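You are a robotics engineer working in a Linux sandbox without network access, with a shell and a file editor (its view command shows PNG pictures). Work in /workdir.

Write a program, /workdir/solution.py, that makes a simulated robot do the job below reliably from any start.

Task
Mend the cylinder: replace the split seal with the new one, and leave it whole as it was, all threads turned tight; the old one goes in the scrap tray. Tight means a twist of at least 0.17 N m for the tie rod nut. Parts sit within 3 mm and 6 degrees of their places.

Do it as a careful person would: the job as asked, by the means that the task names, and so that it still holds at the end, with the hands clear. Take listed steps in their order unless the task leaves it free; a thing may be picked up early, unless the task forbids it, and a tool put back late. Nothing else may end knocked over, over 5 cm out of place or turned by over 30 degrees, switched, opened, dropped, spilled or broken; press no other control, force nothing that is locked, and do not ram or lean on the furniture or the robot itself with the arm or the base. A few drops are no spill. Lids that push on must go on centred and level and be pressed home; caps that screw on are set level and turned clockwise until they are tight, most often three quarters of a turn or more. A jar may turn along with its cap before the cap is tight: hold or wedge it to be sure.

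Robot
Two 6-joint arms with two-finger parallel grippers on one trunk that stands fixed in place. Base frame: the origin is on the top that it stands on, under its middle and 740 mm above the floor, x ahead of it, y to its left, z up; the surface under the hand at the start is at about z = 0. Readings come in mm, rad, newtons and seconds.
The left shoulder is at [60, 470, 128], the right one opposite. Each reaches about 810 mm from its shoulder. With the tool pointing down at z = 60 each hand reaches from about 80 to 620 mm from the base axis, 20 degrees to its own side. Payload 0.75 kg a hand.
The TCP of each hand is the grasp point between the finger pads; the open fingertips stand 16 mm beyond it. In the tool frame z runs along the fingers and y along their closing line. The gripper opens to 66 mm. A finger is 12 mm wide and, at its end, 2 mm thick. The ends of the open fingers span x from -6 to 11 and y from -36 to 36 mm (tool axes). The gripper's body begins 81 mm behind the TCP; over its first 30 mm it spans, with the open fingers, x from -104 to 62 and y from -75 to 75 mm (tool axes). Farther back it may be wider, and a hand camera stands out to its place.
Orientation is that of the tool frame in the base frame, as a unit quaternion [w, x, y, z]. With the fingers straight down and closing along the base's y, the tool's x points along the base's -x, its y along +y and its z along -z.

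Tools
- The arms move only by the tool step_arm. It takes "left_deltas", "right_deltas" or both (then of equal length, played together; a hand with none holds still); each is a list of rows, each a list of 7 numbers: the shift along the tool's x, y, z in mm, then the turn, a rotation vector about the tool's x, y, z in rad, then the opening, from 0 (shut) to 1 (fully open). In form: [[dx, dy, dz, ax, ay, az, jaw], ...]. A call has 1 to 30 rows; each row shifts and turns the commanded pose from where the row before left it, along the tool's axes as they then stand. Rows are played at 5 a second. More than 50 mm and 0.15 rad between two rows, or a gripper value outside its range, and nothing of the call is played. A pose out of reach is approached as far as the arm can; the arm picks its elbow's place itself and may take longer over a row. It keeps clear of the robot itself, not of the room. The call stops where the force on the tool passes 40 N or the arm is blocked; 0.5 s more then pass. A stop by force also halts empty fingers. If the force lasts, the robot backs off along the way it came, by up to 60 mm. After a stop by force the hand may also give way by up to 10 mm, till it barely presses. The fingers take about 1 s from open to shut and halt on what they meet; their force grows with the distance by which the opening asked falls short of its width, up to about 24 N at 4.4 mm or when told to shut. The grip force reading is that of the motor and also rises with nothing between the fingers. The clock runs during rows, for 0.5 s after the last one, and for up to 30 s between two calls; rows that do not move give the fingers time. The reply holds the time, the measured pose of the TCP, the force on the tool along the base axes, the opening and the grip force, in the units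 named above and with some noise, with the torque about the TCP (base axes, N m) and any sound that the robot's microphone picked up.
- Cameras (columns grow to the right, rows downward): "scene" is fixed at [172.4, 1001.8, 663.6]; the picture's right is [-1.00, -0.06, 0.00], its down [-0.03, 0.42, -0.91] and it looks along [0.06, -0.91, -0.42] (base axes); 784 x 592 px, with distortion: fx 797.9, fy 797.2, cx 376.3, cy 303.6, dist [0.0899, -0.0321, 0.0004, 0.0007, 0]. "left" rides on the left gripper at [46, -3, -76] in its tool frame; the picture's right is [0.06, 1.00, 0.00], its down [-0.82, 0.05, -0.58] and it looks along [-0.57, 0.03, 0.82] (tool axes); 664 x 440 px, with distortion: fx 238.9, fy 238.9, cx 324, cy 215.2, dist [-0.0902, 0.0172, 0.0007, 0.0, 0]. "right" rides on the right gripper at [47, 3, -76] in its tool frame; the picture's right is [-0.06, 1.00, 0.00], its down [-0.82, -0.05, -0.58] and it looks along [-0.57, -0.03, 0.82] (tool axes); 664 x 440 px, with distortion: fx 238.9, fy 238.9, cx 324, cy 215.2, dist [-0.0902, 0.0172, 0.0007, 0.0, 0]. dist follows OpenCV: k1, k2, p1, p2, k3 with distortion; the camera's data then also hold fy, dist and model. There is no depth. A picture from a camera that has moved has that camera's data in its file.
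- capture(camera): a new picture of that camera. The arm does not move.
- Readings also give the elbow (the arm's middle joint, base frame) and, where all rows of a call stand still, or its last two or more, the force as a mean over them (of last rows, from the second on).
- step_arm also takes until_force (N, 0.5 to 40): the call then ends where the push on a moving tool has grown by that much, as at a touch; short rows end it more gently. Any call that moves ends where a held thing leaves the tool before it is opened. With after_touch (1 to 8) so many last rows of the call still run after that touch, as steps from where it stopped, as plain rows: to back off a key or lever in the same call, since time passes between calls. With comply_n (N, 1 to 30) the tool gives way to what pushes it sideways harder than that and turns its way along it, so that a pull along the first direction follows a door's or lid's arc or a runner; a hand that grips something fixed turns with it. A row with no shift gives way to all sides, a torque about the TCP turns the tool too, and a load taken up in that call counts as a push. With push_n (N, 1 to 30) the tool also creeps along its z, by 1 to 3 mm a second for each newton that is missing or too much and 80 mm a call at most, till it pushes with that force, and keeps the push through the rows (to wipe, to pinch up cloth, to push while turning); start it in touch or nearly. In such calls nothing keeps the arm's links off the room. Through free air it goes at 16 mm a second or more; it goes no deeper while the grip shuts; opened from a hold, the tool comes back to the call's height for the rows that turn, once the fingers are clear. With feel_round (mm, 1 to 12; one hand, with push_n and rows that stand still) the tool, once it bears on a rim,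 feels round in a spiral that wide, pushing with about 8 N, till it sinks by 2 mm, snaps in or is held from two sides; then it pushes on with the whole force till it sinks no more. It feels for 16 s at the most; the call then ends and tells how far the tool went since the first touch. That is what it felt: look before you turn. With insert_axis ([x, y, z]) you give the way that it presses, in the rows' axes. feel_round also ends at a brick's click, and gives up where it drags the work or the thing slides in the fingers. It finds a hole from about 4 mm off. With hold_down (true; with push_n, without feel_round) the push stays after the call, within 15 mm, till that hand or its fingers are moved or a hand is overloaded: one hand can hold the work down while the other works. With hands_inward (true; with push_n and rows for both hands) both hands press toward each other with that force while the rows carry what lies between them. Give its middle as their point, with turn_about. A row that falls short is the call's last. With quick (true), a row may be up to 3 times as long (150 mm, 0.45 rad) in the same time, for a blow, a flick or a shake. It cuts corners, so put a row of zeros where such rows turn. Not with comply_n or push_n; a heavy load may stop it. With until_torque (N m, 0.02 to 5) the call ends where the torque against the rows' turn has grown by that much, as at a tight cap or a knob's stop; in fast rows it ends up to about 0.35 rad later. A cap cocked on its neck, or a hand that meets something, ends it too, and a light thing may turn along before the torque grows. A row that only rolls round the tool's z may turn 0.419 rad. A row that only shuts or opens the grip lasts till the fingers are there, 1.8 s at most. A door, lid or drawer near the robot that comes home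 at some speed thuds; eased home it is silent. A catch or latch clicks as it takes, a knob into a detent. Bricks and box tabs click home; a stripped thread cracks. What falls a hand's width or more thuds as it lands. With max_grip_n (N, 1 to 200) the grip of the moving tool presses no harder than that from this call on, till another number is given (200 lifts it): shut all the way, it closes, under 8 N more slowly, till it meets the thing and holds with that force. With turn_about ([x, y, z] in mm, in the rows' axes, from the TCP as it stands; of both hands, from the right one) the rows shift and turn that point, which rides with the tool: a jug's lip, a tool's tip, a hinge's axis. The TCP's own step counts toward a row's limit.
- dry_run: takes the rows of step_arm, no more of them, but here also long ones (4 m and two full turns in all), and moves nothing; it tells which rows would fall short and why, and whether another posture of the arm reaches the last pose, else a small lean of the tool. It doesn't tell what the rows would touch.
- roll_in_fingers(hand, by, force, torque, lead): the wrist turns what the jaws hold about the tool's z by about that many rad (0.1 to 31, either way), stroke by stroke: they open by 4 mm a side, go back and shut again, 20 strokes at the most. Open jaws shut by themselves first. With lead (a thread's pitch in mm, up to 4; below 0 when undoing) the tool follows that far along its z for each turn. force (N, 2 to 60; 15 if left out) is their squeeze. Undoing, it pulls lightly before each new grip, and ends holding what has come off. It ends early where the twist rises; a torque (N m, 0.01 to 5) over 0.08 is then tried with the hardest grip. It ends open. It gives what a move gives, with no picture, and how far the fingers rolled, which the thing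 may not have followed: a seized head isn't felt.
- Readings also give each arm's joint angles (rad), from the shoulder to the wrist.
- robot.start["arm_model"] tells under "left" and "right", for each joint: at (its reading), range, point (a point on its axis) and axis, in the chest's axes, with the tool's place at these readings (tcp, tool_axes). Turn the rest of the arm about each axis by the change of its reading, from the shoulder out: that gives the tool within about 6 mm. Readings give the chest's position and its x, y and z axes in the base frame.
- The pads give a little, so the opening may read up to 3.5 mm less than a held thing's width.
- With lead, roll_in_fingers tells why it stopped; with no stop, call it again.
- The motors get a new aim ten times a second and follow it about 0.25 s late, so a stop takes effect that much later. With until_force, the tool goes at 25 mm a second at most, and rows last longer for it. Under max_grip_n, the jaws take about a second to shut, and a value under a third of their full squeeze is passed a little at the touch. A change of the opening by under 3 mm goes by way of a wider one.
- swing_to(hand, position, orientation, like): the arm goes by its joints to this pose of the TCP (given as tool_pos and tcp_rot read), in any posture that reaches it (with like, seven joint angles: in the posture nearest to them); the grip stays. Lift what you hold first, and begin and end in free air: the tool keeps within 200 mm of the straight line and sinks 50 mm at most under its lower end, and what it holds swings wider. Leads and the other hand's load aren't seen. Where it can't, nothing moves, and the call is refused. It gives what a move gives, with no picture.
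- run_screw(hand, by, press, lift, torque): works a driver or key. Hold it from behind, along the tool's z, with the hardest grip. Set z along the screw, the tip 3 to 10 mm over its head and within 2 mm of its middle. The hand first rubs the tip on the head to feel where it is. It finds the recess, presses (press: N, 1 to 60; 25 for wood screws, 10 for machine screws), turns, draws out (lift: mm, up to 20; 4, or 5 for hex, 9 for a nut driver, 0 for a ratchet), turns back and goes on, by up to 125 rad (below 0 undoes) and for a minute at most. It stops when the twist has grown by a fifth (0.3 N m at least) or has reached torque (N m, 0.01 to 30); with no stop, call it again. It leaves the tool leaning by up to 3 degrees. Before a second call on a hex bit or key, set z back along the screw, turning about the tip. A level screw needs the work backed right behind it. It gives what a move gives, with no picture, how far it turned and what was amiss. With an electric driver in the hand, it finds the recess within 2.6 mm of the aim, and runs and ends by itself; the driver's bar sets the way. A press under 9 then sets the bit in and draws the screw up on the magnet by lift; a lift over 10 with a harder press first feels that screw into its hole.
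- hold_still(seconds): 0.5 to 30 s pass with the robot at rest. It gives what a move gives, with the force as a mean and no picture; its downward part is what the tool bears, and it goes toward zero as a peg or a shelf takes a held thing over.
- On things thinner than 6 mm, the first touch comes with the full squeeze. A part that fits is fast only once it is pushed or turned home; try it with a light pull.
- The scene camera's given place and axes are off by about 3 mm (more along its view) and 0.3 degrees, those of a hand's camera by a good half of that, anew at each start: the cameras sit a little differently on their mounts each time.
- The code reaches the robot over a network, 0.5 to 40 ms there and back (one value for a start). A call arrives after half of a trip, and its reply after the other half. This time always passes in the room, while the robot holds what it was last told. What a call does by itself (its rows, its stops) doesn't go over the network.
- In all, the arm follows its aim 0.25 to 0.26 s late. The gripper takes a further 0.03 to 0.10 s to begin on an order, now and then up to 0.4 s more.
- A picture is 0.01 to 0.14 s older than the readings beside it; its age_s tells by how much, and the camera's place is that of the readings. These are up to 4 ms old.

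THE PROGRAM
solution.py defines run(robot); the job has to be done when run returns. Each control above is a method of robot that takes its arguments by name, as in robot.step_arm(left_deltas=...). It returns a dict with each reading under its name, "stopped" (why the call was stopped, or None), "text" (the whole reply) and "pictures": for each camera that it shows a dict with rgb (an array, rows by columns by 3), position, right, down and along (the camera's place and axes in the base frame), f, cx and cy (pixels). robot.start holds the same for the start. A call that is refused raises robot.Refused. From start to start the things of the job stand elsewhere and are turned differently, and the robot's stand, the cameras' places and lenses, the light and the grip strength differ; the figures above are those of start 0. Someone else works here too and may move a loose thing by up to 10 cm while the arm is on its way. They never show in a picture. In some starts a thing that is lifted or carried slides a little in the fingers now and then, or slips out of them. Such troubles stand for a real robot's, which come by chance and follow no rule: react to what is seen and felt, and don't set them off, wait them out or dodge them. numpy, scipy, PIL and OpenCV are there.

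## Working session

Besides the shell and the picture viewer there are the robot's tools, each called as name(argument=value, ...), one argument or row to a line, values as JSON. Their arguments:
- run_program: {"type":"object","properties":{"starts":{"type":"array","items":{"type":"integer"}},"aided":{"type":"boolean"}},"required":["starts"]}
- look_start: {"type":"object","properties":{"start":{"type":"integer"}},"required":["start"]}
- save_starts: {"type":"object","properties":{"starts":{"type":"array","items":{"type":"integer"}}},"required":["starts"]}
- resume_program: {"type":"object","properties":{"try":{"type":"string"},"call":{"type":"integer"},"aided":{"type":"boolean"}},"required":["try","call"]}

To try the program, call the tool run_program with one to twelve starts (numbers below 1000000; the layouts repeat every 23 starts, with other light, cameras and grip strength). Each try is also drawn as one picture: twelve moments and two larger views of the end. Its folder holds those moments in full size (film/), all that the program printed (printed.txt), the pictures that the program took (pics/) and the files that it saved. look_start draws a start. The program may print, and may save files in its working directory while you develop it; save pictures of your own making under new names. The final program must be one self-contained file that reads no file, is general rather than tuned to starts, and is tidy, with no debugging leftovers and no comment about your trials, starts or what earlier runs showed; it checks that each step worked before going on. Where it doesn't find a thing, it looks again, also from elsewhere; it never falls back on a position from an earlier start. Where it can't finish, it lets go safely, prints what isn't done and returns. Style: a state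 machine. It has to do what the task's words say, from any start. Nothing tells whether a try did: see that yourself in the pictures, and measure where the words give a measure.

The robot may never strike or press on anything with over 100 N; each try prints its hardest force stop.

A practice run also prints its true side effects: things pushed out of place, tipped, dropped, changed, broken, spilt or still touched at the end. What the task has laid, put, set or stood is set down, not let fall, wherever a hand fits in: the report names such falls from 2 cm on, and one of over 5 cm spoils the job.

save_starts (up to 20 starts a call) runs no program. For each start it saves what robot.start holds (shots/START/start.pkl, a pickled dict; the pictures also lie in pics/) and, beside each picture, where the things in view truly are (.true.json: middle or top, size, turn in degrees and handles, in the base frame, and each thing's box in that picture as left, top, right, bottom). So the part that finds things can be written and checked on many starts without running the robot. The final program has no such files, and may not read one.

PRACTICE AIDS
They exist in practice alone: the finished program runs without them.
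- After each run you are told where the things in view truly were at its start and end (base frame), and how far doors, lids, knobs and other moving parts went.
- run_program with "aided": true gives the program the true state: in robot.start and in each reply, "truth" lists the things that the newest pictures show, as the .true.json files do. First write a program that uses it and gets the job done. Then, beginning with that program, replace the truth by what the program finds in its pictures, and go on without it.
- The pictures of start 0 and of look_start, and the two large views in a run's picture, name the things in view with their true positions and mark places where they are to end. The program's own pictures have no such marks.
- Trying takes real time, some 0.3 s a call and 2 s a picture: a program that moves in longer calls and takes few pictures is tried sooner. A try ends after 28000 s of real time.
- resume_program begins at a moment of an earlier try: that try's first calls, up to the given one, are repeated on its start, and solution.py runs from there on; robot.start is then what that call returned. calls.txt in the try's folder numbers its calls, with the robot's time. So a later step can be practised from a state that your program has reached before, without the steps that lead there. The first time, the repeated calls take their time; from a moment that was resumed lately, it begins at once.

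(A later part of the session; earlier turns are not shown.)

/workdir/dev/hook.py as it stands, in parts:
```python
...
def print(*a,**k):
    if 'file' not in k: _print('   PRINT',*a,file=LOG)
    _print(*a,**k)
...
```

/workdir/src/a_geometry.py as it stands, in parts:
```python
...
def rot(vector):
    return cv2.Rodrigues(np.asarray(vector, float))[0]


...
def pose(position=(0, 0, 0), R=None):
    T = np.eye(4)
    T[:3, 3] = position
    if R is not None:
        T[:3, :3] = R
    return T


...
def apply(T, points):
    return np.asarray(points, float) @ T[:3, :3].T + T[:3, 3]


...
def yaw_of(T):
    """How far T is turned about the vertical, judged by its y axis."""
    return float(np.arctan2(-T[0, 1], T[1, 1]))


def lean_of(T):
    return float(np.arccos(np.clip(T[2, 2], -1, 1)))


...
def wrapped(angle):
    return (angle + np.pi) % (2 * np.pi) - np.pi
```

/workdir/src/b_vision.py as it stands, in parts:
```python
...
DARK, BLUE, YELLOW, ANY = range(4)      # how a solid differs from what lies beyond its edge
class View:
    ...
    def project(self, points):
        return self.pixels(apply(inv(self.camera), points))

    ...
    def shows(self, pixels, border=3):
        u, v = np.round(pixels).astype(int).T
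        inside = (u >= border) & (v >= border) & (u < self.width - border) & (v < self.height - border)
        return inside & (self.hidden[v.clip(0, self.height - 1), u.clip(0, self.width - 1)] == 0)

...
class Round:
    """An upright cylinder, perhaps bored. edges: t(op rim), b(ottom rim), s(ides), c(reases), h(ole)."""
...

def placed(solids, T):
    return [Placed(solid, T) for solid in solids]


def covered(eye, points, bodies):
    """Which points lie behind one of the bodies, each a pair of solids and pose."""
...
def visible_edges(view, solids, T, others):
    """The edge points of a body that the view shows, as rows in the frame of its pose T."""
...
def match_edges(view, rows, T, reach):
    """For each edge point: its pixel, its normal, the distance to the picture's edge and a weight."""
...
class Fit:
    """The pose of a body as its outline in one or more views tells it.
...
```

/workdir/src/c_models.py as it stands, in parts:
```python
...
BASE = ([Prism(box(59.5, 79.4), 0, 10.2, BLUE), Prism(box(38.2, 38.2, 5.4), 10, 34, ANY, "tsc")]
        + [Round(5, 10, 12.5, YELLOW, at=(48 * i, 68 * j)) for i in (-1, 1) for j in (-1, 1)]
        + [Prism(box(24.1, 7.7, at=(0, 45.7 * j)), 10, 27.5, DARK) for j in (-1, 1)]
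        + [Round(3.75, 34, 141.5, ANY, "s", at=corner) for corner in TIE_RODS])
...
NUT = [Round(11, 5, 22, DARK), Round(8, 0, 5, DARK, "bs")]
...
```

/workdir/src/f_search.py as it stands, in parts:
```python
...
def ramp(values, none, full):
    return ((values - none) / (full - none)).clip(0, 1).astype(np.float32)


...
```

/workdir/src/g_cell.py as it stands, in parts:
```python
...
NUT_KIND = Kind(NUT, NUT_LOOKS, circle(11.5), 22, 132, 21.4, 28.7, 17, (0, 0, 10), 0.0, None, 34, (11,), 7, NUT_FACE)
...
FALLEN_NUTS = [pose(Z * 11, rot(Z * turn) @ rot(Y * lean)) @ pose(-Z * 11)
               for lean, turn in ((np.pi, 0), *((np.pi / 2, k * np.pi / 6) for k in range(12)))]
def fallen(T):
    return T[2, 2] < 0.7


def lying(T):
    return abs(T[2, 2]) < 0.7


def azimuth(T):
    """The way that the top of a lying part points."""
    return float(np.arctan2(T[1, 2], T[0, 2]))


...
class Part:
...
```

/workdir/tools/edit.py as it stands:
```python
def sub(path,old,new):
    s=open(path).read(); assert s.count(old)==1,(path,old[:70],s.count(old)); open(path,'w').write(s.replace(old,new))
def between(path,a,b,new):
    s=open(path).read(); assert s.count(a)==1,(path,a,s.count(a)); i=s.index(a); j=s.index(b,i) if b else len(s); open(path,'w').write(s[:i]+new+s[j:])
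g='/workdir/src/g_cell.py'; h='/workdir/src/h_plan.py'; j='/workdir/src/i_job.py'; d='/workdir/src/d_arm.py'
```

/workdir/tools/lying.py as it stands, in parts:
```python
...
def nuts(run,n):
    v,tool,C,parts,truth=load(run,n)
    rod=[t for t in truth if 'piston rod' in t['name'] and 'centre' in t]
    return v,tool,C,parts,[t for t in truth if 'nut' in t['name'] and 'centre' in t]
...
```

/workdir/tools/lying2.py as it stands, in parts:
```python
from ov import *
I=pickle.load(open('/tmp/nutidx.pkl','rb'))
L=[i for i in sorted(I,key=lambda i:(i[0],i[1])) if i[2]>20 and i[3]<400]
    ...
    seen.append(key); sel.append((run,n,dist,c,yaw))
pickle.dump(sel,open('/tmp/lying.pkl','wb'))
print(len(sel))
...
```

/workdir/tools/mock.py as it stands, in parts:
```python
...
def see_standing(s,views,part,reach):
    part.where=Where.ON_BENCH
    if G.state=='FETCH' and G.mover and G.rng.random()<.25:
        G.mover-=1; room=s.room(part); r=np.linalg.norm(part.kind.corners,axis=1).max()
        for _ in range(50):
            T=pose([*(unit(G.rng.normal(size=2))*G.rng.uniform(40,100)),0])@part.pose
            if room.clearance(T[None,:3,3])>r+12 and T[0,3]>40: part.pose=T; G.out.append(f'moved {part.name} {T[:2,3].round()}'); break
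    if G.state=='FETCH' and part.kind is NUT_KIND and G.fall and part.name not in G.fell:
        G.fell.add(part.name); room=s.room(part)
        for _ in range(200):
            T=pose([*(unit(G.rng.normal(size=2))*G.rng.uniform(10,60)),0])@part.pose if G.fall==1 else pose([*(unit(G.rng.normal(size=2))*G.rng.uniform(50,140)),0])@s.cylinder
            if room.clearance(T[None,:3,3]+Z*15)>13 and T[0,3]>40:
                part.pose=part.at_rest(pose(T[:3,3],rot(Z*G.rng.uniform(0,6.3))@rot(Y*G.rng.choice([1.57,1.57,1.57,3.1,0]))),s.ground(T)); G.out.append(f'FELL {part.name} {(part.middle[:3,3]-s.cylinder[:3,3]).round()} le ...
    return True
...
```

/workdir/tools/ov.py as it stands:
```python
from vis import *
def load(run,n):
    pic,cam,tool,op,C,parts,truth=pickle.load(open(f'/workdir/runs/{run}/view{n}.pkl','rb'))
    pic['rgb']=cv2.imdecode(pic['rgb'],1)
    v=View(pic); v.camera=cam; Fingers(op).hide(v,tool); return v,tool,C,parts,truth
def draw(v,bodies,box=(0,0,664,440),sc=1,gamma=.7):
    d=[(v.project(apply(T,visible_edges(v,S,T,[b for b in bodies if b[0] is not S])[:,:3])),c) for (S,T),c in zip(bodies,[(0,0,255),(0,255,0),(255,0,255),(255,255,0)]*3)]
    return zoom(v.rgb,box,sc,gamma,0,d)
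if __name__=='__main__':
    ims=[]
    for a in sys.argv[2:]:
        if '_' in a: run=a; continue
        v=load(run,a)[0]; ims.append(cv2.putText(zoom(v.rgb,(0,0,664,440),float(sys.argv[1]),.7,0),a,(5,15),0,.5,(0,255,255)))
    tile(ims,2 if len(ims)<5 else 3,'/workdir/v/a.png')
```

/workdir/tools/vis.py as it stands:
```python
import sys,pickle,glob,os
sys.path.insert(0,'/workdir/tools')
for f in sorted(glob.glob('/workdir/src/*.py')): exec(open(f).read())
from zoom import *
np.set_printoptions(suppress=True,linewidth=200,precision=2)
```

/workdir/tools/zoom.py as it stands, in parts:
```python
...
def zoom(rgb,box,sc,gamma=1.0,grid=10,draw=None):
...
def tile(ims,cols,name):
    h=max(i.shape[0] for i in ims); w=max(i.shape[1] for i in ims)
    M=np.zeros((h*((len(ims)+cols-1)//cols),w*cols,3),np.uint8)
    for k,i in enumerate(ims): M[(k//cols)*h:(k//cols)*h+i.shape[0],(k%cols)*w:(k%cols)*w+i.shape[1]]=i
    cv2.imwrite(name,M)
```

View /workdir/v/a.png

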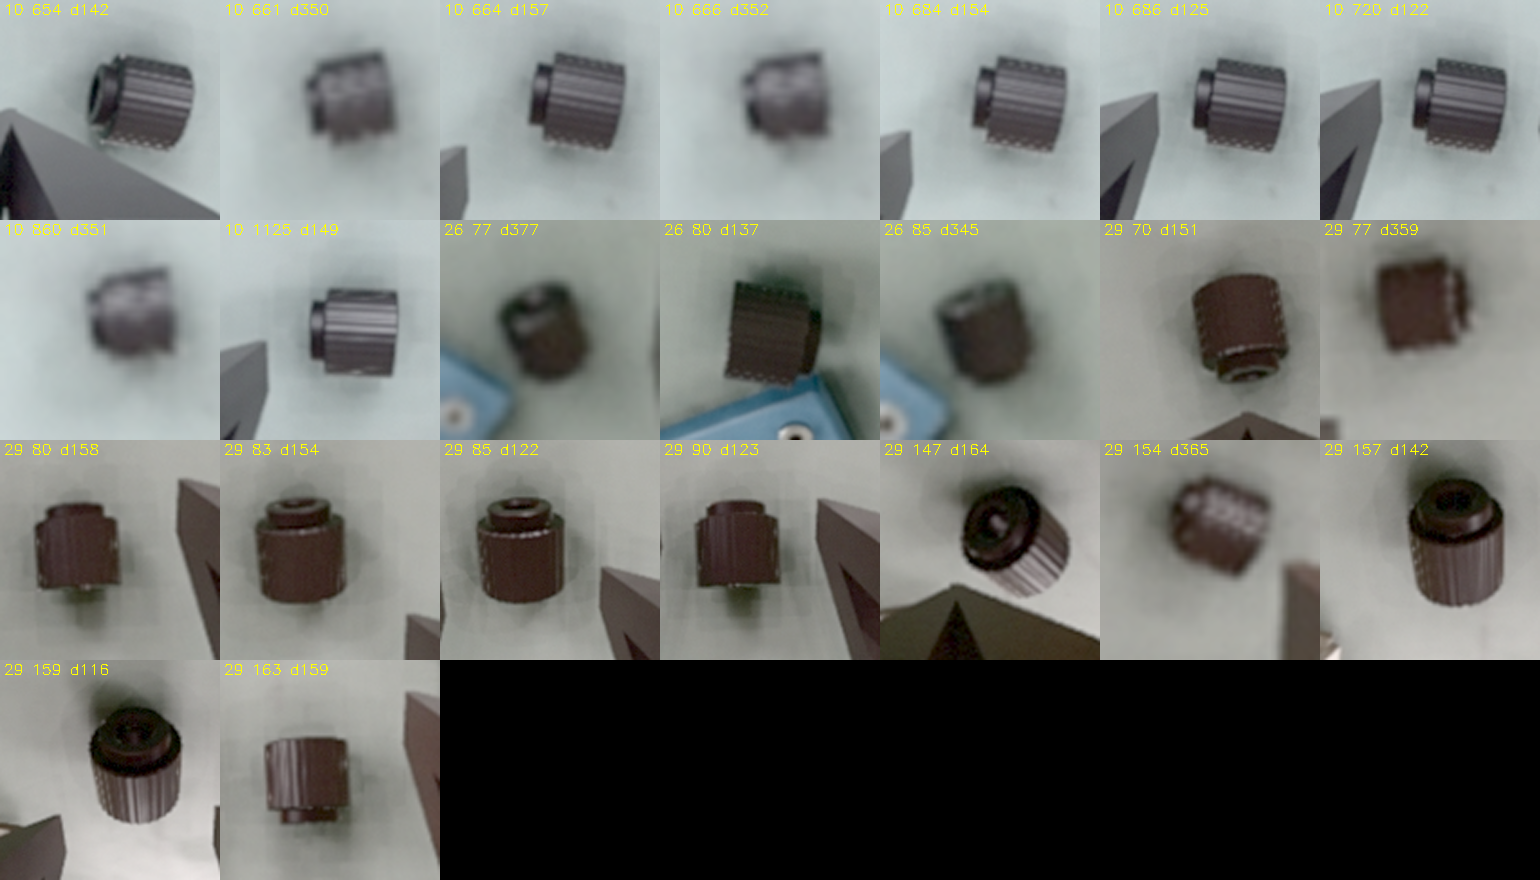

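```bash
cd /workdir/tools && cat > lying3.py <<'EOF'
from ov import *
sel=pickle.load(open('/tmp/lying.pkl','rb'))
ims=[]
for run,n,dist,c,yaw in sel:
    if dist>200 or (run[-2:]=='10' and n not in (654,686)): continue
    v,tool,C,parts,truth=load(run,n)
    rod=[t for t in truth if 'piston rod' in t['name'] and 'centre' in t]
    P=Part('n',NUT_KIND,C)
    res=[]
    for s in (90,-90):
        az=np.radians(yaw+s); T=pose([c[0],c[1],11],rot(Z*az)@rot(Y*np.pi/2))@pose(-Z*11)
        f=Fit([v],NUT,T,[5,5,2.5,.015,.015,.2],search=14); res.append(f)
        u,w=v.project(apply(f.pose,[[0,0,11]]))[0].round().astype(int); h=int(22*239/dist)
        pts=v.project(apply(f.pose,visible_edges(v,NUT,f.pose,[])[:,:3]))
        rgb=np.pad(v.rgb,((100,100),(100,100),(0,0)))
        im=zoom(rgb,(u-h+100,w-h+100,u+h+100,w+h+100),110/h,.55,0,[(pts+100,(0,255,0))])[:220,:220].copy()
        ims.append(cv2.putText(im,f'{n} az{np.degrees(wrapped(az)):.0f} {f.support:.2f}',(3,14),0,.5,(0,255,255)))
    print(run,n,'cam-nut',(v.camera[:3,3]-c).round(),'heading %.0f tilt %.2f'%(np.degrees(yaw_of(tool)),np.pi-lean_of(tool)))
tile(ims,6,'/workdir/v/a.png')
EOF
python3 lying3.py
```

```text
020_start10 654 cam-nut [-59.   1. 129.] heading -30 tilt 0.00
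020_start10 686 cam-nut [-41.  30. 114.] heading -30 tilt 0.00
021_start26 80 cam-nut [ 38.  71. 111.] heading -120 tilt 0.50
021_start29 70 cam-nut [-29.  37. 144.] heading 113 tilt 0.55
021_start29 80 cam-nut [  4. -17. 157.] heading -61 tilt 0.61
021_start29 83 cam-nut [-25.  33. 148.] heading -61 tilt 0.00
021_start29 85 cam-nut [-26.  33. 115.] heading -60 tilt 0.00
021_start29 90 cam-nut [  2. -16. 122.] heading -60 tilt 0.61
021_start29 147 cam-nut [ -60. -129.   81.] heading 62 tilt 0.72
021_start29 157 cam-nut [ -5. -83. 115.] heading 92 tilt 0.50
021_start29 159 cam-nut [ -5. -83.  81.] heading 92 tilt 0.50
021_start29 163 cam-nut [ -3. -14. 158.] heading -88 tilt 0.60
```

View /workdir/v/a.png

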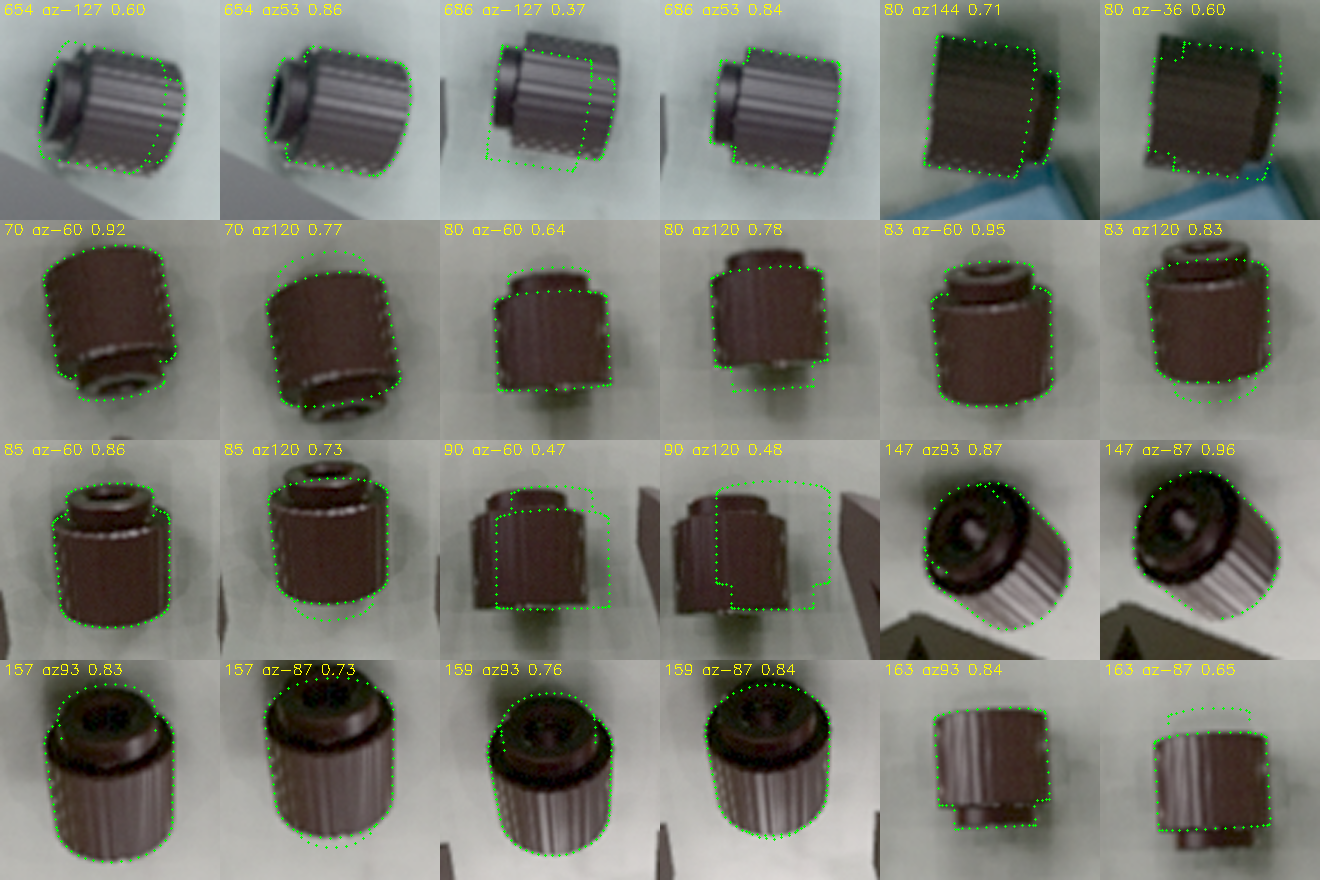

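```bash
cd /workdir/tools
python3 - <<'EOF'
from edit import *
b='/workdir/src/b_vision.py'
sub(b,'''def placed(solids, T):''','''class Silhouette:
    """Solids of one colour, of which only the common outline shows."""

    def __init__(self, solids):
        self.solids = solids

    def outline(self, eye, spacing):
        rows = np.vstack([solid.outline(eye, spacing) for solid in self.solids])
        beyond = eye + 2 * (rows[:, :3] + 0.3 * rows[:, 6:9] - eye)
        return rows[~covered(eye, beyond, [(self.solids, np.eye(4))])]

    def crossing(self, eye, ways):
        return self.solids[0].crossing(eye, ways)


def placed(solids, T):''')
EOF
cat > lying4.py <<'EOF'
from ov import *
import time
sel=pickle.load(open('/tmp/lying.pkl','rb')); I=pickle.load(open('/tmp/nutidx.pkl','rb'))
AZ=lambda run,n:53 if run.endswith('10') else 144 if run.endswith('26') else -60 if n<140 else 93
S=[Silhouette(NUT)]
def fit(v,T,solids,C):
    return Fit([v],solids,T,[5,5,2.5,.015,.015,.2 if fallen(T) else .001],[(BASE,C)],search=14)
def allfits(v,c,solids,C):
    f=max((fit(v,pose([c[0],c[1],0])@T,solids,C) for T in (np.eye(4),FALLEN_NUTS[1],FALLEN_NUTS[4])),key=lambda f:f.support)
    under=pose([*apply(f.pose,Z*11)[:2],0])
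    return [fit(v,under@T,solids,C) for T in (np.eye(4),*FALLEN_NUTS)]
def report(v,c,C,az):
    s=''
    for solids in (NUT,S):
        F=allfits(v,c,solids,C)
        good=[f for f in F if (lying(f.pose) and abs(wrapped(azimuth(f.pose)-np.radians(az)))<.3)] if az is not None else F[:1]
        flip=[f for f in F if lying(f.pose) and f not in good]
        m=lambda L:max([f.support for f in L],default=0)
        s+=f' | good {m(good):.2f} lying {m(flip):.2f} up {F[0].support:.2f} inv {F[1].support:.2f} n{F[0].count}'
    return s
if __name__=='__main__':
  for run,n,dist,c,yaw in sel:
    v,tool,C,parts,truth=load(run,n); d=v.camera[:3,3]-c
    print(run[-2:],n,dist,'%2.0f'%np.degrees(np.arccos(d[2]/np.linalg.norm(d))),report(v,c,C,AZ(run,n)))
  U=[i for i in I if i[2]<5 and i[3]<170]; rng=np.random.default_rng(0); k=0
  for j in rng.permutation(len(U)):
    run,n,_,dist,c,yaw,_=U[j]; v,tool,C,parts,truth=load(run,n); d=v.camera[:3,3]-c
    P=[p for p in parts if 'nut' in p[0] and p[1]=='ON_BENCH' and np.linalg.norm(p[2][:2,3]-c[:2])<12]
    if not P or any(p[1]=='HELD' for p in parts): continue
    print('U',run[-2:],n,dist,'%2.0f'%np.degrees(np.arccos(d[2]/np.linalg.norm(d))),report(v,P[0][2][:3,3],C,None)); k+=1
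    if k>24: break
EOF
time python3 lying4.py
```

```text
10 654 142 25  | good 0.87 lying 0.61 up 0.48 inv 0.36 n46 | good 0.90 lying 0.69 up 0.48 inv 0.38 n46
10 661 350 18  | good 0.86 lying 0.71 up 0.76 inv 0.65 n21 | good 0.96 lying 0.68 up 0.76 inv 0.77 n21
10 664 157 19  | good 0.88 lying 0.58 up 0.53 inv 0.41 n49 | good 0.88 lying 0.64 up 0.53 inv 0.35 n49
10 666 352 18  | good 0.83 lying 0.72 up 0.81 inv 0.67 n21 | good 0.96 lying 0.72 up 0.81 inv 0.77 n21
10 684 154 20  | good 0.91 lying 0.58 up 0.49 inv 0.41 n49 | good 0.91 lying 0.66 up 0.49 inv 0.48 n49
10 686 125 24  | good 0.84 lying 0.53 up 0.52 inv 0.51 n62 | good 0.84 lying 0.60 up 0.52 inv 0.52 n62
10 720 122 26  | good 0.86 lying 0.60 up 0.44 inv 0.40 n61 | good 0.86 lying 0.68 up 0.44 inv 0.46 n61
10 860 351 18  | good 0.83 lying 0.72 up 0.81 inv 0.60 n21 | good 0.96 lying 0.68 up 0.81 inv 0.82 n21
10 1125 149 22  | good 0.37 lying 0.75 up 0.43 inv 0.38 n51 | good 0.33 lying 0.86 up 0.43 inv 0.49 n51
26 77 377 27  | good 0.88 lying 0.88 up 0.90 inv 0.79 n20 | good 1.00 lying 0.95 up 0.90 inv 0.87 n20
26 80 137 36  | good 0.72 lying 0.64 up 0.57 inv 0.51 n58 | good 0.82 lying 0.67 up 0.57 inv 0.61 n58
26 85 345 16  | good 0.83 lying 0.69 up 0.81 inv 0.61 n21 | good 0.96 lying 0.69 up 0.81 inv 0.79 n21
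29 70 151 18  | good 0.87 lying 0.78 up 0.56 inv 0.36 n50 | good 0.87 lying 0.74 up 0.56 inv 0.39 n50
29 77 359 20  | good 0.96 lying 0.80 up 0.75 inv 0.66 n20 | good 0.96 lying 0.80 up 0.65 inv 0.71 n20
29 80 158  6  | good 0.61 lying 0.75 up 0.42 inv 0.34 n48 | good 0.67 lying 0.75 up 0.42 inv 0.40 n48
29 83 154 16  | good 0.97 lying 0.83 up 0.51 inv 0.35 n49 | good 0.98 lying 0.79 up 0.51 inv 0.46 n49
29 85 122 20  | good 0.87 lying 0.72 up 0.50 inv 0.41 n62 | good 0.89 lying 0.69 up 0.50 inv 0.45 n62
29 90 123  7  | good 0.65 lying 0.62 up 0.41 inv 0.39 n61 | good 0.70 lying 0.63 up 0.41 inv 0.46 n61
29 147 164 60  | good 0.89 lying 0.98 up 0.58 inv 0.44 n50 | good 0.97 lying 0.96 up 0.69 inv 0.44 n42
29 154 365 22  | good 0.92 lying 0.68 up 0.60 inv 0.55 n20 | good 0.92 lying 0.68 up 0.60 inv 0.67 n20
29 157 142 36  | good 0.80 lying 0.73 up 0.78 inv 0.53 n58 | good 0.85 lying 0.63 up 0.78 inv 0.59 n58
29 159 116 46  | good 0.76 lying 0.84 up 0.57 inv 0.57 n77 | good 0.81 lying 0.82 up 0.57 inv 0.56 n77
29 163 159  5  | good 0.90 lying 0.59 up 0.50 inv 0.35 n46 | good 0.90 lying 0.67 up 0.50 inv 0.45 n46
U t4 242 149 20  | good 0.90 lying 0.54 up 0.90 inv 0.69 n51 | good 0.90 lying 0.61 up 0.90 inv 0.90 n51
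U 10 338 130 38  | good 0.00 lying 0.00 up 0.00 inv 0.00 n0 | good 0.00 lying 0.00 up 0.00 inv 0.00 n0
U t8 507 152 18  | good 0.88 lying 0.57 up 0.88 inv 0.58 n50 | good 0.88 lying 0.67 up 0.88 inv 0.82 n50
U t9 652 121 26  | good 0.89 lying 0.57 up 0.89 inv 0.78 n62 | good 0.89 lying 0.65 up 0.89 inv 0.92 n62
U t3 304 102 54  | good 0.00 lying 0.00 up 0.00 inv 0.00 n0 | good 0.00 lying 0.00 up 0.00 inv 0.00 n0
U 47 528 156 43  | good 0.00 lying 0.00 up 0.00 inv 0.00 n0 | good 0.00 lying 0.00 up 0.00 inv 0.00 n0
U 47 127 144 17  | good 0.86 lying 0.57 up 0.86 inv 0.68 n51 | good 0.86 lying 0.66 up 0.86 inv 0.92 n51
U t4 70 152 19  | good 0.96 lying 0.48 up 0.96 inv 0.73 n50 | good 0.96 lying 0.54 up 0.96 inv 0.98 n50
U 10 243 140 13  | good 1.00 lying 0.86 up 1.00 inv 1.00 n7 | good 1.00 lying 0.86 up 1.00 inv 1.00 n7
U t7 128 140 18  | good 1.00 lying 0.59 up 1.00 inv 0.71 n52 | good 1.00 lying 0.61 up 1.00 inv 0.97 n52
U t6 431 159 18  | good 0.91 lying 0.60 up 0.91 inv 0.67 n46 | good 0.91 lying 0.69 up 0.91 inv 0.93 n46
U t7 187 138 18  | good 0.95 lying 0.59 up 0.95 inv 0.61 n55 | good 0.95 lying 0.61 up 0.95 inv 0.85 n55
U 10 573 146 19  | good 0.98 lying 0.63 up 0.98 inv 0.72 n51 | good 0.98 lying 0.69 up 0.98 inv 0.94 n51
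U t8 572 154 18  | good 0.82 lying 0.55 up 0.82 inv 0.63 n49 | good 0.82 lying 0.61 up 0.82 inv 0.81 n49
U t3 576 151 17  | good 0.92 lying 0.54 up 0.92 inv 0.71 n49 | good 0.92 lying 0.61 up 0.92 inv 0.93 n49
U t6 491 157 17  | good 0.94 lying 0.58 up 0.94 inv 0.69 n48 | good 0.94 lying 0.67 up 0.94 inv 0.93 n48
U 10 131 142 19  | good 0.96 lying 0.55 up 0.96 inv 0.73 n52 | good 0.96 lying 0.63 up 0.96 inv 0.95 n52
U t7 324 120 58  | good 0.00 lying 0.00 up 0.00 inv 0.00 n0 | good 0.00 lying 0.00 up 0.00 inv 0.00 n0
U 47 593 119 21  | good 0.92 lying 0.58 up 0.92 inv 0.76 n62 | good 0.92 lying 0.65 up 0.92 inv 0.92 n62
U t9 331 164 68  | good 0.00 lying 0.00 up 0.00 inv 0.00 n0 | good 0.00 lying 0.00 up 0.00 inv 0.00 n0
U 10 74 148 18  | good 1.00 lying 0.50 up 1.00 inv 0.75 n50 | good 1.00 lying 0.55 up 1.00 inv 1.00 n50
U t2 440 155 16  | good 0.90 lying 0.64 up 0.90 inv 0.65 n49 | good 0.90 lying 0.72 up 0.90 inv 0.88 n49
U t2 182 140 19  | good 0.98 lying 0.53 up 0.98 inv 0.71 n54 | good 0.98 lying 0.60 up 0.98 inv 0.91 n54
U t9 333 156 80  | good 0.00 lying 0.00 up 0.00 inv 0.00 n0 | good 0.00 lying 0.00 up 0.00 inv 0.00 n0
U t3 304 121 60  | good 0.00 lying 0.00 up 0.00 inv 0.00 n0 | good 0.00 lying 0.00 up 0.00 inv 0.00 n0
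real	1m10.511s
user	1m10.192s
sys	0m0.255s
```

```bash
cd /workdir/tools && cat > lying5.py <<'EOF'
from lying4 import *
def likeness(v,solids,T,centre,others):
    eye=v.camera[:3,3]; r=19*v.focal[0]/np.linalg.norm(centre-eye)
    px=v.project(centre)+np.mgrid[-r:r:40j,-r:r:40j].reshape(2,-1).T
    px=px[v.shows(px)]
    rays=v.rays(px); pts=eye+rays*np.linalg.norm(centre-eye)
    keep=~covered(eye,pts,others); px,rays=px[keep],rays[keep]
    inside=covered(eye,eye+rays*1000,[(solids,T)])
    g=cv2.remap(v.grey,np.float32(px)[:,None],None,cv2.INTER_LINEAR)[:,0]
    lo,hi=np.percentile(g,[10,75]); dark=ramp(g,lo+.7*(hi-lo),lo+.3*(hi-lo))
    return np.corrcoef(inside,dark)[0,1] if 0<inside.mean()<1 else 0
def report(v,c,C,az):
    s=''
    for solids in (NUT,S):
        F=allfits(v,c,solids,C); centre=max(F,key=lambda f:f.support).pose@[0,0,11,1]
        for f in F: f.like=likeness(v,NUT,f.pose,centre[:3],[(BASE,C)])
        good=[f for f in F if (lying(f.pose) and abs(wrapped(azimuth(f.pose)-np.radians(az)))<.3)] if az is not None else F[:1]
        flip=[f for f in F if lying(f.pose) and f not in good]
        m=lambda L:max([f.like for f in L],default=0)
        s+=f' | good {m(good):.3f} lying {m(flip)-m(good):+.3f} up {F[0].like-m(good):+.3f} inv {F[1].like-m(good):+.3f}'
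    return s
if __name__=='__main__':
  for run,n,dist,c,yaw in sel:
    if n==1125: continue
    v,tool,C,parts,truth=load(run,n); d=v.camera[:3,3]-c
    print(run[-2:],n,dist,'%2.0f'%np.degrees(np.arccos(d[2]/np.linalg.norm(d))),report(v,c,C,AZ(run,n)))
  U=[i for i in I if i[2]<5 and i[3]<170]; rng=np.random.default_rng(0); k=0
  for j in rng.permutation(len(U)):
    run,n,_,dist,c,yaw,_=U[j]; v,tool,C,parts,truth=load(run,n); d=v.camera[:3,3]-c
    P=[p for p in parts if 'nut' in p[0] and p[1]=='ON_BENCH' and np.linalg.norm(p[2][:2,3]-c[:2])<12]
    if not P or any(p[1]=='HELD' for p in parts) or not v.shows(v.project(np.array([c])),20)[0]: continue
    print('U',run[-2:],n,dist,'%2.0f'%np.degrees(np.arccos(d[2]/np.linalg.norm(d))),report(v,P[0][2][:3,3],C,None)); k+=1
    if k>12: break
EOF
time python3 lying5.py
```

```text
10 654 142 25  | good 0.922 lying -0.031 up -0.117 inv -0.135 | good 0.925 lying -0.035 up -0.121 inv -0.138
10 661 350 18  | good 0.934 lying -0.005 up +0.000 inv -0.009 | good 0.934 lying -0.008 up -0.000 inv -0.010
10 664 157 19  | good 0.942 lying -0.037 up -0.093 inv -0.157 | good 0.942 lying -0.052 up -0.093 inv -0.099
10 666 352 18  | good 0.930 lying -0.005 up -0.069 inv -0.022 | good 0.931 lying -0.011 up -0.069 inv -0.065
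10 684 154 20  | good 0.960 lying -0.063 up -0.123 inv -0.166 | good 0.960 lying -0.067 up -0.124 inv -0.178
10 686 125 24  | good 0.954 lying -0.058 up -0.159 inv -0.162 | good 0.955 lying -0.060 up -0.160 inv -0.165
10 720 122 26  | good 0.958 lying -0.064 up -0.135 inv -0.159 | good 0.958 lying -0.062 up -0.134 inv -0.156
10 860 351 18  | good 0.913 lying +0.013 up -0.082 inv -0.027 | good 0.913 lying +0.010 up -0.082 inv -0.078
26 77 377 27  | good 0.916 lying -0.027 up -0.026 inv -0.029 | good 0.913 lying -0.017 up -0.016 inv -0.017
26 80 137 36  | good 0.747 lying +0.035 up +0.025 inv -0.007 | good 0.747 lying +0.032 up +0.026 inv -0.007
26 85 345 16  | good 0.928 lying -0.022 up -0.024 inv -0.035 | good 0.927 lying -0.021 up -0.025 inv -0.029
29 70 151 18  | good 0.941 lying -0.096 up -0.060 inv -0.093 | good 0.942 lying -0.096 up -0.062 inv -0.107
29 77 359 20  | good 0.905 lying -0.019 up -0.021 inv -0.033 | good 0.905 lying -0.004 up -0.021 inv -0.055
29 80 158  6  | good 0.837 lying +0.002 up -0.034 inv -0.056 | good 0.836 lying +0.003 up -0.033 inv -0.063
29 83 154 16  | good 0.944 lying -0.093 up -0.056 inv -0.087 | good 0.945 lying -0.081 up -0.056 inv -0.092
29 85 122 20  | good 0.952 lying -0.107 up -0.042 inv -0.053 | good 0.952 lying -0.037 up -0.043 inv -0.058
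29 90 123  7  | good 0.832 lying -0.011 up -0.028 inv -0.051 | good 0.831 lying -0.012 up -0.027 inv -0.042
29 147 164 60  | good 0.655 lying +0.154 up -0.118 inv -0.109 | good 0.660 lying +0.161 up -0.103 inv -0.116
29 154 365 22  | good 0.845 lying -0.030 up -0.094 inv -0.071 | good 0.845 lying -0.028 up -0.094 inv -0.081
29 157 142 36  | good 0.850 lying -0.100 up -0.048 inv -0.052 | good 0.850 lying -0.010 up -0.048 inv -0.053
29 159 116 46  | good 0.888 lying -0.053 up -0.048 inv -0.041 | good 0.886 lying -0.051 up -0.046 inv -0.040
29 163 159  5  | good 0.838 lying -0.003 up -0.050 inv -0.103 | good 0.838 lying -0.003 up -0.050 inv -0.081
U t4 242 149 20  | good 0.935 lying -0.020 up +0.000 inv -0.004 | good 0.941 lying -0.021 up +0.000 inv -0.010
U t8 507 152 18  | good 0.937 lying -0.007 up +0.000 inv -0.017 | good 0.937 lying -0.007 up +0.000 inv -0.017
U t9 652 121 26  | good 0.909 lying -0.030 up +0.000 inv -0.002 | good 0.916 lying -0.032 up +0.000 inv -0.012
U 47 127 144 17  | good 0.930 lying -0.016 up +0.000 inv -0.007 | good 0.934 lying -0.020 up +0.000 inv -0.012
U t4 70 152 19  | good 0.960 lying -0.029 up +0.000 inv -0.006 | good 0.964 lying -0.031 up +0.000 inv -0.004
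U t7 128 140 18  | good 0.885 lying -0.006 up +0.000 inv -0.011 | good 0.885 lying -0.009 up +0.000 inv -0.012
U t6 431 159 18  | good 0.955 lying -0.020 up +0.000 inv -0.015 | good 0.958 lying -0.013 up +0.000 inv -0.012
U t7 187 138 18  | good 0.822 lying -0.001 up +0.000 inv -0.009 | good 0.822 lying -0.001 up +0.000 inv -0.009
U 10 573 146 19  | good 0.938 lying -0.009 up +0.000 inv -0.005 | good 0.938 lying -0.012 up +0.000 inv -0.005
U t8 572 154 18  | good 0.894 lying +0.023 up +0.000 inv -0.010 | good 0.894 lying +0.025 up +0.000 inv -0.009
U t3 576 151 17  | good 0.887 lying +0.002 up +0.000 inv -0.006 | good 0.891 lying -0.005 up +0.000 inv -0.012
U t6 491 157 17  | good 0.863 lying -0.002 up +0.000 inv -0.011 | good 0.863 lying -0.006 up +0.000 inv -0.012
U 10 131 142 19  | good 0.935 lying -0.025 up +0.000 inv -0.009 | good 0.935 lying -0.021 up +0.000 inv -0.011
real	1m0.780s
user	1m0.714s
sys	0m0.144s
```

```bash
cd /workdir/tools && cat > lying6.py <<'EOF'
from lying4 import *
ims=[]
for run,n,dist,c,yaw in sel:
    if (run[-2:],n) not in (('29',80),('29',90),('29',163),('10',686),('26',80),('29',159)): continue
    v,tool,C,parts,truth=load(run,n)
    F=allfits(v,c,S,C); az=AZ(run,n)
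    f=max([f for f in F if (lying(f.pose) and abs(wrapped(azimuth(f.pose)-np.radians(az)))<.3)],key=lambda f:f.support)
    rows=visible_edges(v,S,f.pose,[]); here,nm,d,w=match_edges(v,rows,f.pose,2); ok=(abs(d)<1)&(w>.06)
    u,ww=v.project(apply(f.pose,[[0,0,11]]))[0].round().astype(int); h=int(18*239/dist)
    im=zoom(v.rgb,(u-h,ww-h,u+h,ww+h),220/h,.55,0,[(here[ok],(0,255,0)),(here[~ok&(w>.06)],(0,255,255)),(here[w<=.06],(0,0,255))])[:440,:440].copy()
    ims.append(cv2.putText(im,f'{n} {f.support:.2f} z{apply(f.pose,Z*11)[2]:.1f}',(3,14),0,.5,(0,255,255)))
tile(ims,3,'/workdir/v/a.png')
EOF
python3 lying6.py
```

```text
(no output)
```

View /workdir/v/a.png

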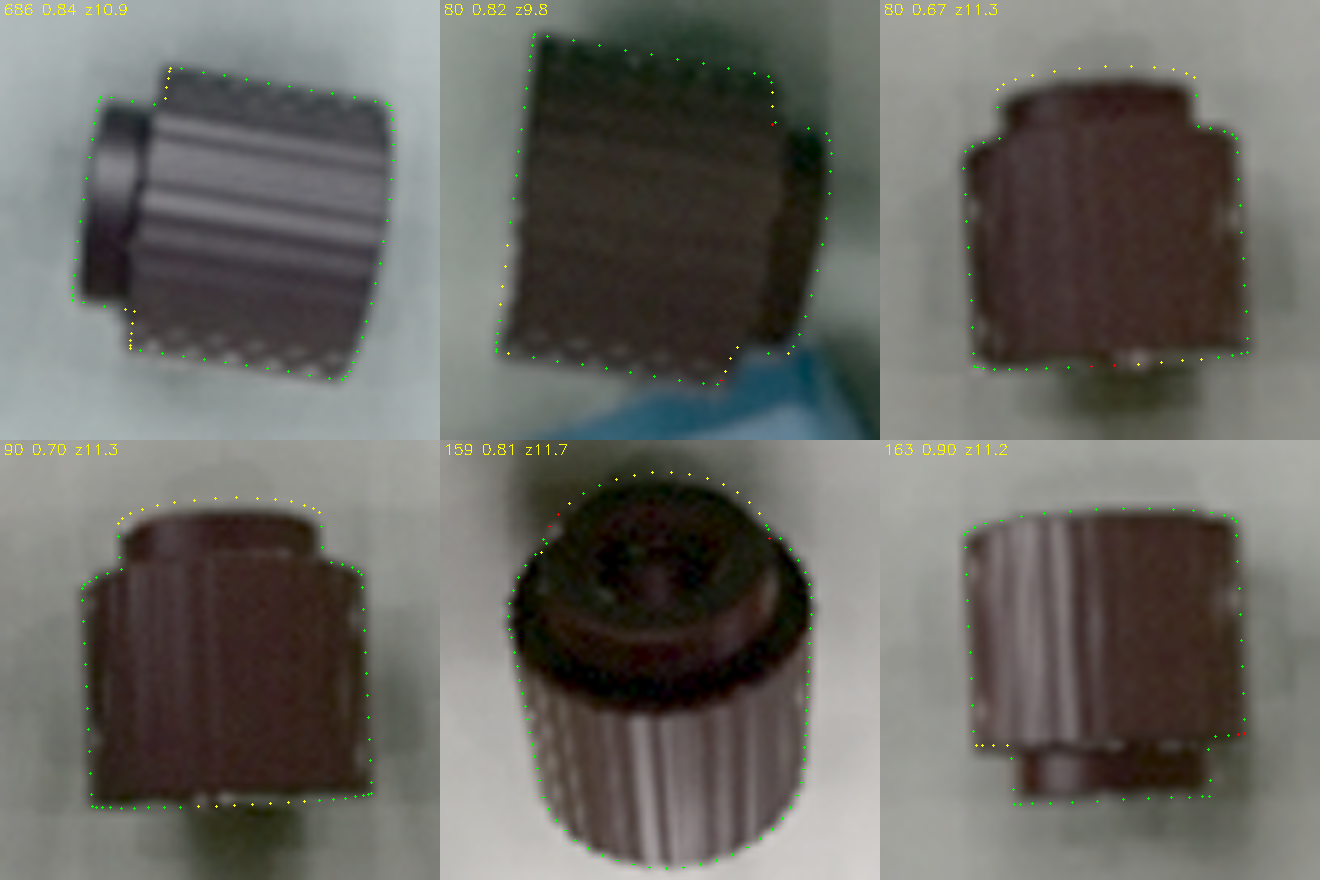

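```bash
cd /workdir/tools && cat > lying7.py <<'EOF'
from lying4 import *
data=[]
for run,n,dist,c,yaw in sel:
    if dist>200 or n in (1125,720,684): continue
    v,tool,C,parts,truth=load(run,n)
    F=allfits(v,c,S,C); az=AZ(run,n)
    f=max([f for f in F if (lying(f.pose) and abs(wrapped(azimuth(f.pose)-np.radians(az)))<.3)],key=lambda f:f.support)
    data.append((v,f.pose))
def model(p): return [Silhouette([Round(p[0],p[1],p[2],DARK),Round(p[3],p[4],p[1],DARK,'bs')])]
def score(p):
    s=[]
    for v,T in data:
        f=Fit([v],model(p),T,[5,5,1.5,.015,.015,.2]); rows=visible_edges(v,model(p),f.pose,[]); here,nm,d,w=match_edges(v,rows,f.pose,2)
        s.append(((w>.06)*np.exp(-(d/.7)**2)).mean())
    return np.mean(s)
p=np.array([11,5,22,8,0.]); best=score(p); print(best)
for step in (.5,.25,.12):
    for it in range(2):
        for i in (1,3,0,2):
            for sgn in (-1,1):
                while True:
                    q=p.copy(); q[i]+=sgn*step; s=score(q)
                    if s>best: best,p=s,q
                    else: break
    print(p,best)
EOF
time python3 lying7.py
```

```text
0.6946838543660727
[11.   4.  21.5  8.   0. ] 0.8029083516856734
[11.    4.25 21.5   7.75  0.  ] 0.8194710248346326
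[11.12  4.25 21.62  7.75  0.  ] 0.832471477500834
real	0m41.608s
user	0m41.524s
sys	0m0.169s
```

```bash
cd /workdir/tools && cat heldfit.py | head -70 && sed -i 's/^NUT = .*/NUT = [Silhouette([Round(11.05, 4.4, 21.8, DARK), Round(7.75, 0.2, 4.4, DARK, "bs")])]/' ../src/c_models.py && sed -i 's/^S=\[Silhouette(NUT)\]/S=NUT[0].solids/' lying4.py && python3 lying4.py | grep -v "n0" | cut -c1-150
```

```text
from ov import *
import re,time
from multiprocessing import Pool
cv2.setNumThreads(1)
NUT_FACE=[Round(10.25,22,22.05,ANY,'b'),Round(4.15,22,22.05,DARK,'tb'),Round(5.5,22,22.05,DARK,'tb')]
KIND={'nut':NUT_KIND,'head':HEAD_KIND,'barrel':BARREL_KIND,'split seal':OLD_SEAL_KIND,'new seal':NEW_SEAL_KIND}
def cases():
    out=[]
    for f in sorted(glob.glob('/workdir/runs/0[12][90]_start*/log.txt')):
        run=f.split('/')[3]
        for blk in open(f).read().split('\n== ')[1:]:
            name=' '.join(blk.split(' call')[0].split()[1:])
            for n in re.findall(r'sight (\d+) .* load ',blk): out.append((run,int(n),name))
    return out
def assembly(C,parts):
    S=BASE+placed(ROD,pose(Z*ROD_SEAT))
    for nm,w,T in parts:
        if w=='MOUNTED': S=S+placed(KIND['nut' if nm.startswith('nut') else nm].solids,inv(C)@T)
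    return S
def true_of(truth,name,T):
    L=[t for t in truth if ('nut' if name.startswith('nut') else name) in t['name'] and 'centre' in t]
    return min(L,key=lambda t:np.linalg.norm(np.array(t['centre'])-T[:3,3])) if L else None
def see(view,tool,guess,kind,others,V):
    to=np.kron(np.eye(2),tool[:3,:3]); to[:3,3:]=-cross_matrix(guess[:3,3]-apply(tool,kind.pad))@tool[:3,:3]
    nut=kind is NUT_KIND; solids=kind.solids+(NUT_FACE if nut else [])
    spread=to@np.diag(np.square(V['nut'] if nut else V['spread']))@to.T
    def fit(drop,turn): return Fit([view],solids,raised(nudged(guess,to@[0,0,0,0,turn,0]),-drop),spread,others,V['search'])
    best=fit(0,0); multi=0
    if best.support<V['good']:
        multi=1
        o=max((fit(d,t) for d in V['drops'] for t in V['turns']),key=lambda f:f.support)
        if o.support>best.support+V['margin']: best=o
    return best,multi
PERT=[(0,0),(4,0),(8,0),(0,.14),(5,-.12)]
def one(a):
    (run,n,name),V=a
    v,tool,C,parts,truth=load(run,n); T=[p[2] for p in parts if p[0]==name][0]; kind=KIND['nut' if name.startswith('nut') else name]
    t=true_of(truth,name,T)
    if t is None: return []
    zt=sum(t['foot_top_z'])/2
    if abs(apply(T,Z*kind.height/2)[2]-zt)>3 or abs(np.degrees(lean_of(T))-t['tilt'])>4: return []
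    others=[(assembly(C,parts),C)]; res=[]
    to=np.kron(np.eye(2),tool[:3,:3]); to[:3,3:]=-cross_matrix(T[:3,3]-apply(tool,kind.pad))@tool[:3,:3]
    for k,(up,turn) in enumerate(PERT):
        if kind.height<20: up*=.5
        g=raised(nudged(T,to@[0,0,0,0,turn,0]),up); t0=time.process_time(); f,m=see(v,tool,g,kind,others,V); P=f.pose
        res.append((name[:3],k,apply(P,Z*kind.height/2)[2]-zt,np.degrees(lean_of(P))-t['tilt'],apart(P,T),f.support,m,time.process_time()-t0,run,n))
    return res
def evaluate(V,step=6,show=False):
    cs=cases()[::step]
    with Pool(2) as p: R=sum(p.map(one,[(c,V) for c in cs]),[])
    for nm in ('nut','hea','bar','new','spl'):
        line=nm
        for k in range(len(PERT)):
            E=np.array([r[2:8] for r in R if r[0]==nm and r[1]==k]); bad=(abs(E[:,0])>2.2)|(abs(E[:,1])>3.5)|(E[:,2]>2)
            line+=' | bad %d/%d z%.1f s%.2f m%.1f'%(bad.sum(),len(E),E[~bad,0].std(),np.median(E[:,3]),E[:,4].mean())
        print(line,'t %.2f'%E[:,5].mean(),flush=True)
    if show: print([(r[0],r[1],*np.round(r[2:6],1).tolist(),r[8][4:],r[9]) for r in R if r[0]!='spl' and (abs(r[2])>2.2 or abs(r[3])>3.5 or r[4]>2)][:30])
V0=dict(nut=[2,1,3,.015,.12,.03],spread=[2,1,3,.015,.06,.03],search=6,good=.75,margin=.06,drops=(0,4,8),turns=(0,-.14,.14))
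if __name__=='__main__':
    print(len(cases())); evaluate(V0,6,True)
10 654 142 25  | good 0.95 lying 0.64 up 0.46 inv 0.45 n48 | good 0.95 lying 0.70 up 0.46 inv 0.42 n48
10 661 350 18  | good 0.96 lying 0.69 up 0.76 inv 0.79 n21 | good 0.86 lying 0.62 up 0.76 inv 0.64 n21
10 664 157 19  | good 1.00 lying 0.64 up 0.49 inv 0.48 n49 | good 1.00 lying 0.62 up 0.49 inv 0.32 n49
10 666 352 18  | good 0.96 lying 0.65 up 0.81 inv 0.79 n21 | good 0.86 lying 0.64 up 0.81 inv 0.62 n21
10 684 154 20  | good 1.00 lying 0.58 up 0.49 inv 0.46 n49 | good 1.00 lying 0.52 up 0.49 inv 0.37 n49
10 686 125 24  | good 0.99 lying 0.61 up 0.53 inv 0.47 n62 | good 0.99 lying 0.54 up 0.53 inv 0.44 n62
10 720 122 26  | good 0.99 lying 0.66 up 0.45 inv 0.42 n62 | good 0.99 lying 0.75 up 0.45 inv 0.41 n62
10 860 351 18  | good 0.92 lying 0.73 up 0.76 inv 0.75 n21 | good 0.83 lying 0.67 up 0.76 inv 0.59 n21
10 1125 149 22  | good 0.38 lying 0.98 up 0.43 inv 0.37 n51 | good 0.34 lying 0.87 up 0.43 inv 0.24 n51
26 77 377 27  | good 1.00 lying 0.95 up 0.90 inv 0.81 n20 | good 0.92 lying 0.88 up 0.90 inv 0.76 n20
26 80 137 36  | good 0.95 lying 0.59 up 0.62 inv 0.64 n55 | good 0.84 lying 0.58 up 0.62 inv 0.57 n55
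26 85 345 16  | good 0.92 lying 0.64 up 0.81 inv 0.79 n21 | good 0.83 lying 0.64 up 0.81 inv 0.61 n21
29 70 151 18  | good 1.00 lying 0.75 up 0.54 inv 0.43 n50 | good 0.98 lying 0.78 up 0.54 inv 0.34 n50
29 77 359 20  | good 0.96 lying 0.73 up 0.67 inv 0.71 n21 | good 0.96 lying 0.74 up 0.67 inv 0.66 n21
29 80 158  6  | good 0.88 lying 0.80 up 0.42 inv 0.42 n48 | good 0.78 lying 0.76 up 0.35 inv 0.30 n48
29 83 154 16  | good 1.00 lying 0.80 up 0.53 inv 0.48 n49 | good 1.00 lying 0.83 up 0.53 inv 0.36 n49
29 85 122 20  | good 1.00 lying 0.72 up 0.50 inv 0.41 n62 | good 1.00 lying 0.69 up 0.50 inv 0.36 n62
29 90 123  7  | good 0.89 lying 0.75 up 0.43 inv 0.46 n61 | good 0.80 lying 0.75 up 0.43 inv 0.39 n61
29 147 164 60  | good 0.97 lying 0.98 up 0.71 inv 0.50 n42 | good 0.91 lying 0.98 up 0.65 inv 0.48 n48
29 154 365 22  | good 0.96 lying 0.71 up 0.60 inv 0.67 n20 | good 0.96 lying 0.74 up 0.60 inv 0.55 n20
29 157 142 36  | good 0.97 lying 0.75 up 0.78 inv 0.74 n55 | good 0.94 lying 0.76 up 0.78 inv 0.68 n55
29 159 116 46  | good 0.91 lying 0.86 up 0.56 inv 0.55 n72 | good 0.85 lying 0.86 up 0.56 inv 0.56 n72
29 163 159  5  | good 0.97 lying 0.68 up 0.50 inv 0.47 n48 | good 0.97 lying 0.83 up 0.50 inv 0.46 n48
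U t4 242 149 20  | good 0.90 lying 0.61 up 0.90 inv 0.93 n51 | good 0.90 lying 0.59 up 0.90 inv 0.70 n51
U t8 507 152 18  | good 0.88 lying 0.65 up 0.88 inv 0.88 n50 | good 0.88 lying 0.57 up 0.88 inv 0.66 n50
U t9 652 121 26  | good 0.90 lying 0.60 up 0.90 inv 0.86 n62 | good 0.90 lying 0.58 up 0.90 inv 0.68 n62
U 47 127 144 17  | good 0.86 lying 0.63 up 0.86 inv 0.92 n51 | good 0.86 lying 0.56 up 0.86 inv 0.70 n51
U t4 70 152 19  | good 0.96 lying 0.67 up 0.96 inv 0.98 n50 | good 0.96 lying 0.58 up 0.96 inv 0.75 n50
U 10 243 140 13  | good 1.00 lying 0.75 up 1.00 inv 1.00 n7 | good 1.00 lying 0.75 up 1.00 inv 1.00 n7
U t7 128 140 18  | good 1.00 lying 0.60 up 1.00 inv 0.97 n54 | good 1.00 lying 0.58 up 1.00 inv 0.73 n54
U t6 431 159 18  | good 0.90 lying 0.65 up 0.90 inv 0.95 n48 | good 0.90 lying 0.60 up 0.90 inv 0.70 n48
U t7 187 138 18  | good 0.96 lying 0.63 up 0.96 inv 0.92 n55 | good 0.96 lying 0.55 up 0.96 inv 0.70 n55
U 10 573 146 19  | good 0.98 lying 0.66 up 0.98 inv 0.98 n51 | good 0.98 lying 0.58 up 0.98 inv 0.74 n51
U t8 572 154 18  | good 0.82 lying 0.64 up 0.82 inv 0.82 n49 | good 0.82 lying 0.57 up 0.82 inv 0.63 n49
U t3 576 151 17  | good 0.92 lying 0.68 up 0.92 inv 0.93 n49 | good 0.92 lying 0.55 up 0.92 inv 0.70 n49
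U t6 491 157 17  | good 0.92 lying 0.70 up 0.92 inv 0.93 n48 | good 0.92 lying 0.60 up 0.92 inv 0.70 n48
U 10 131 142 19  | good 0.96 lying 0.63 up 0.96 inv 0.98 n54 | good 0.96 lying 0.57 up 0.96 inv 0.74 n54
U 47 593 119 21  | good 0.92 lying 0.59 up 0.92 inv 0.92 n62 | good 0.92 lying 0.61 up 0.92 inv 0.70 n62
U 10 74 148 18  | good 1.00 lying 0.62 up 1.00 inv 1.00 n50 | good 1.00 lying 0.54 up 1.00 inv 0.76 n50
U t2 440 155 16  | good 0.90 lying 0.75 up 0.90 inv 0.89 n49 | good 0.90 lying 0.66 up 0.90 inv 0.67 n49
U t2 182 140 19  | good 0.98 lying 0.59 up 0.98 inv 0.98 n54 | good 0.98 lying 0.58 up 0.98 inv 0.75 n54
```

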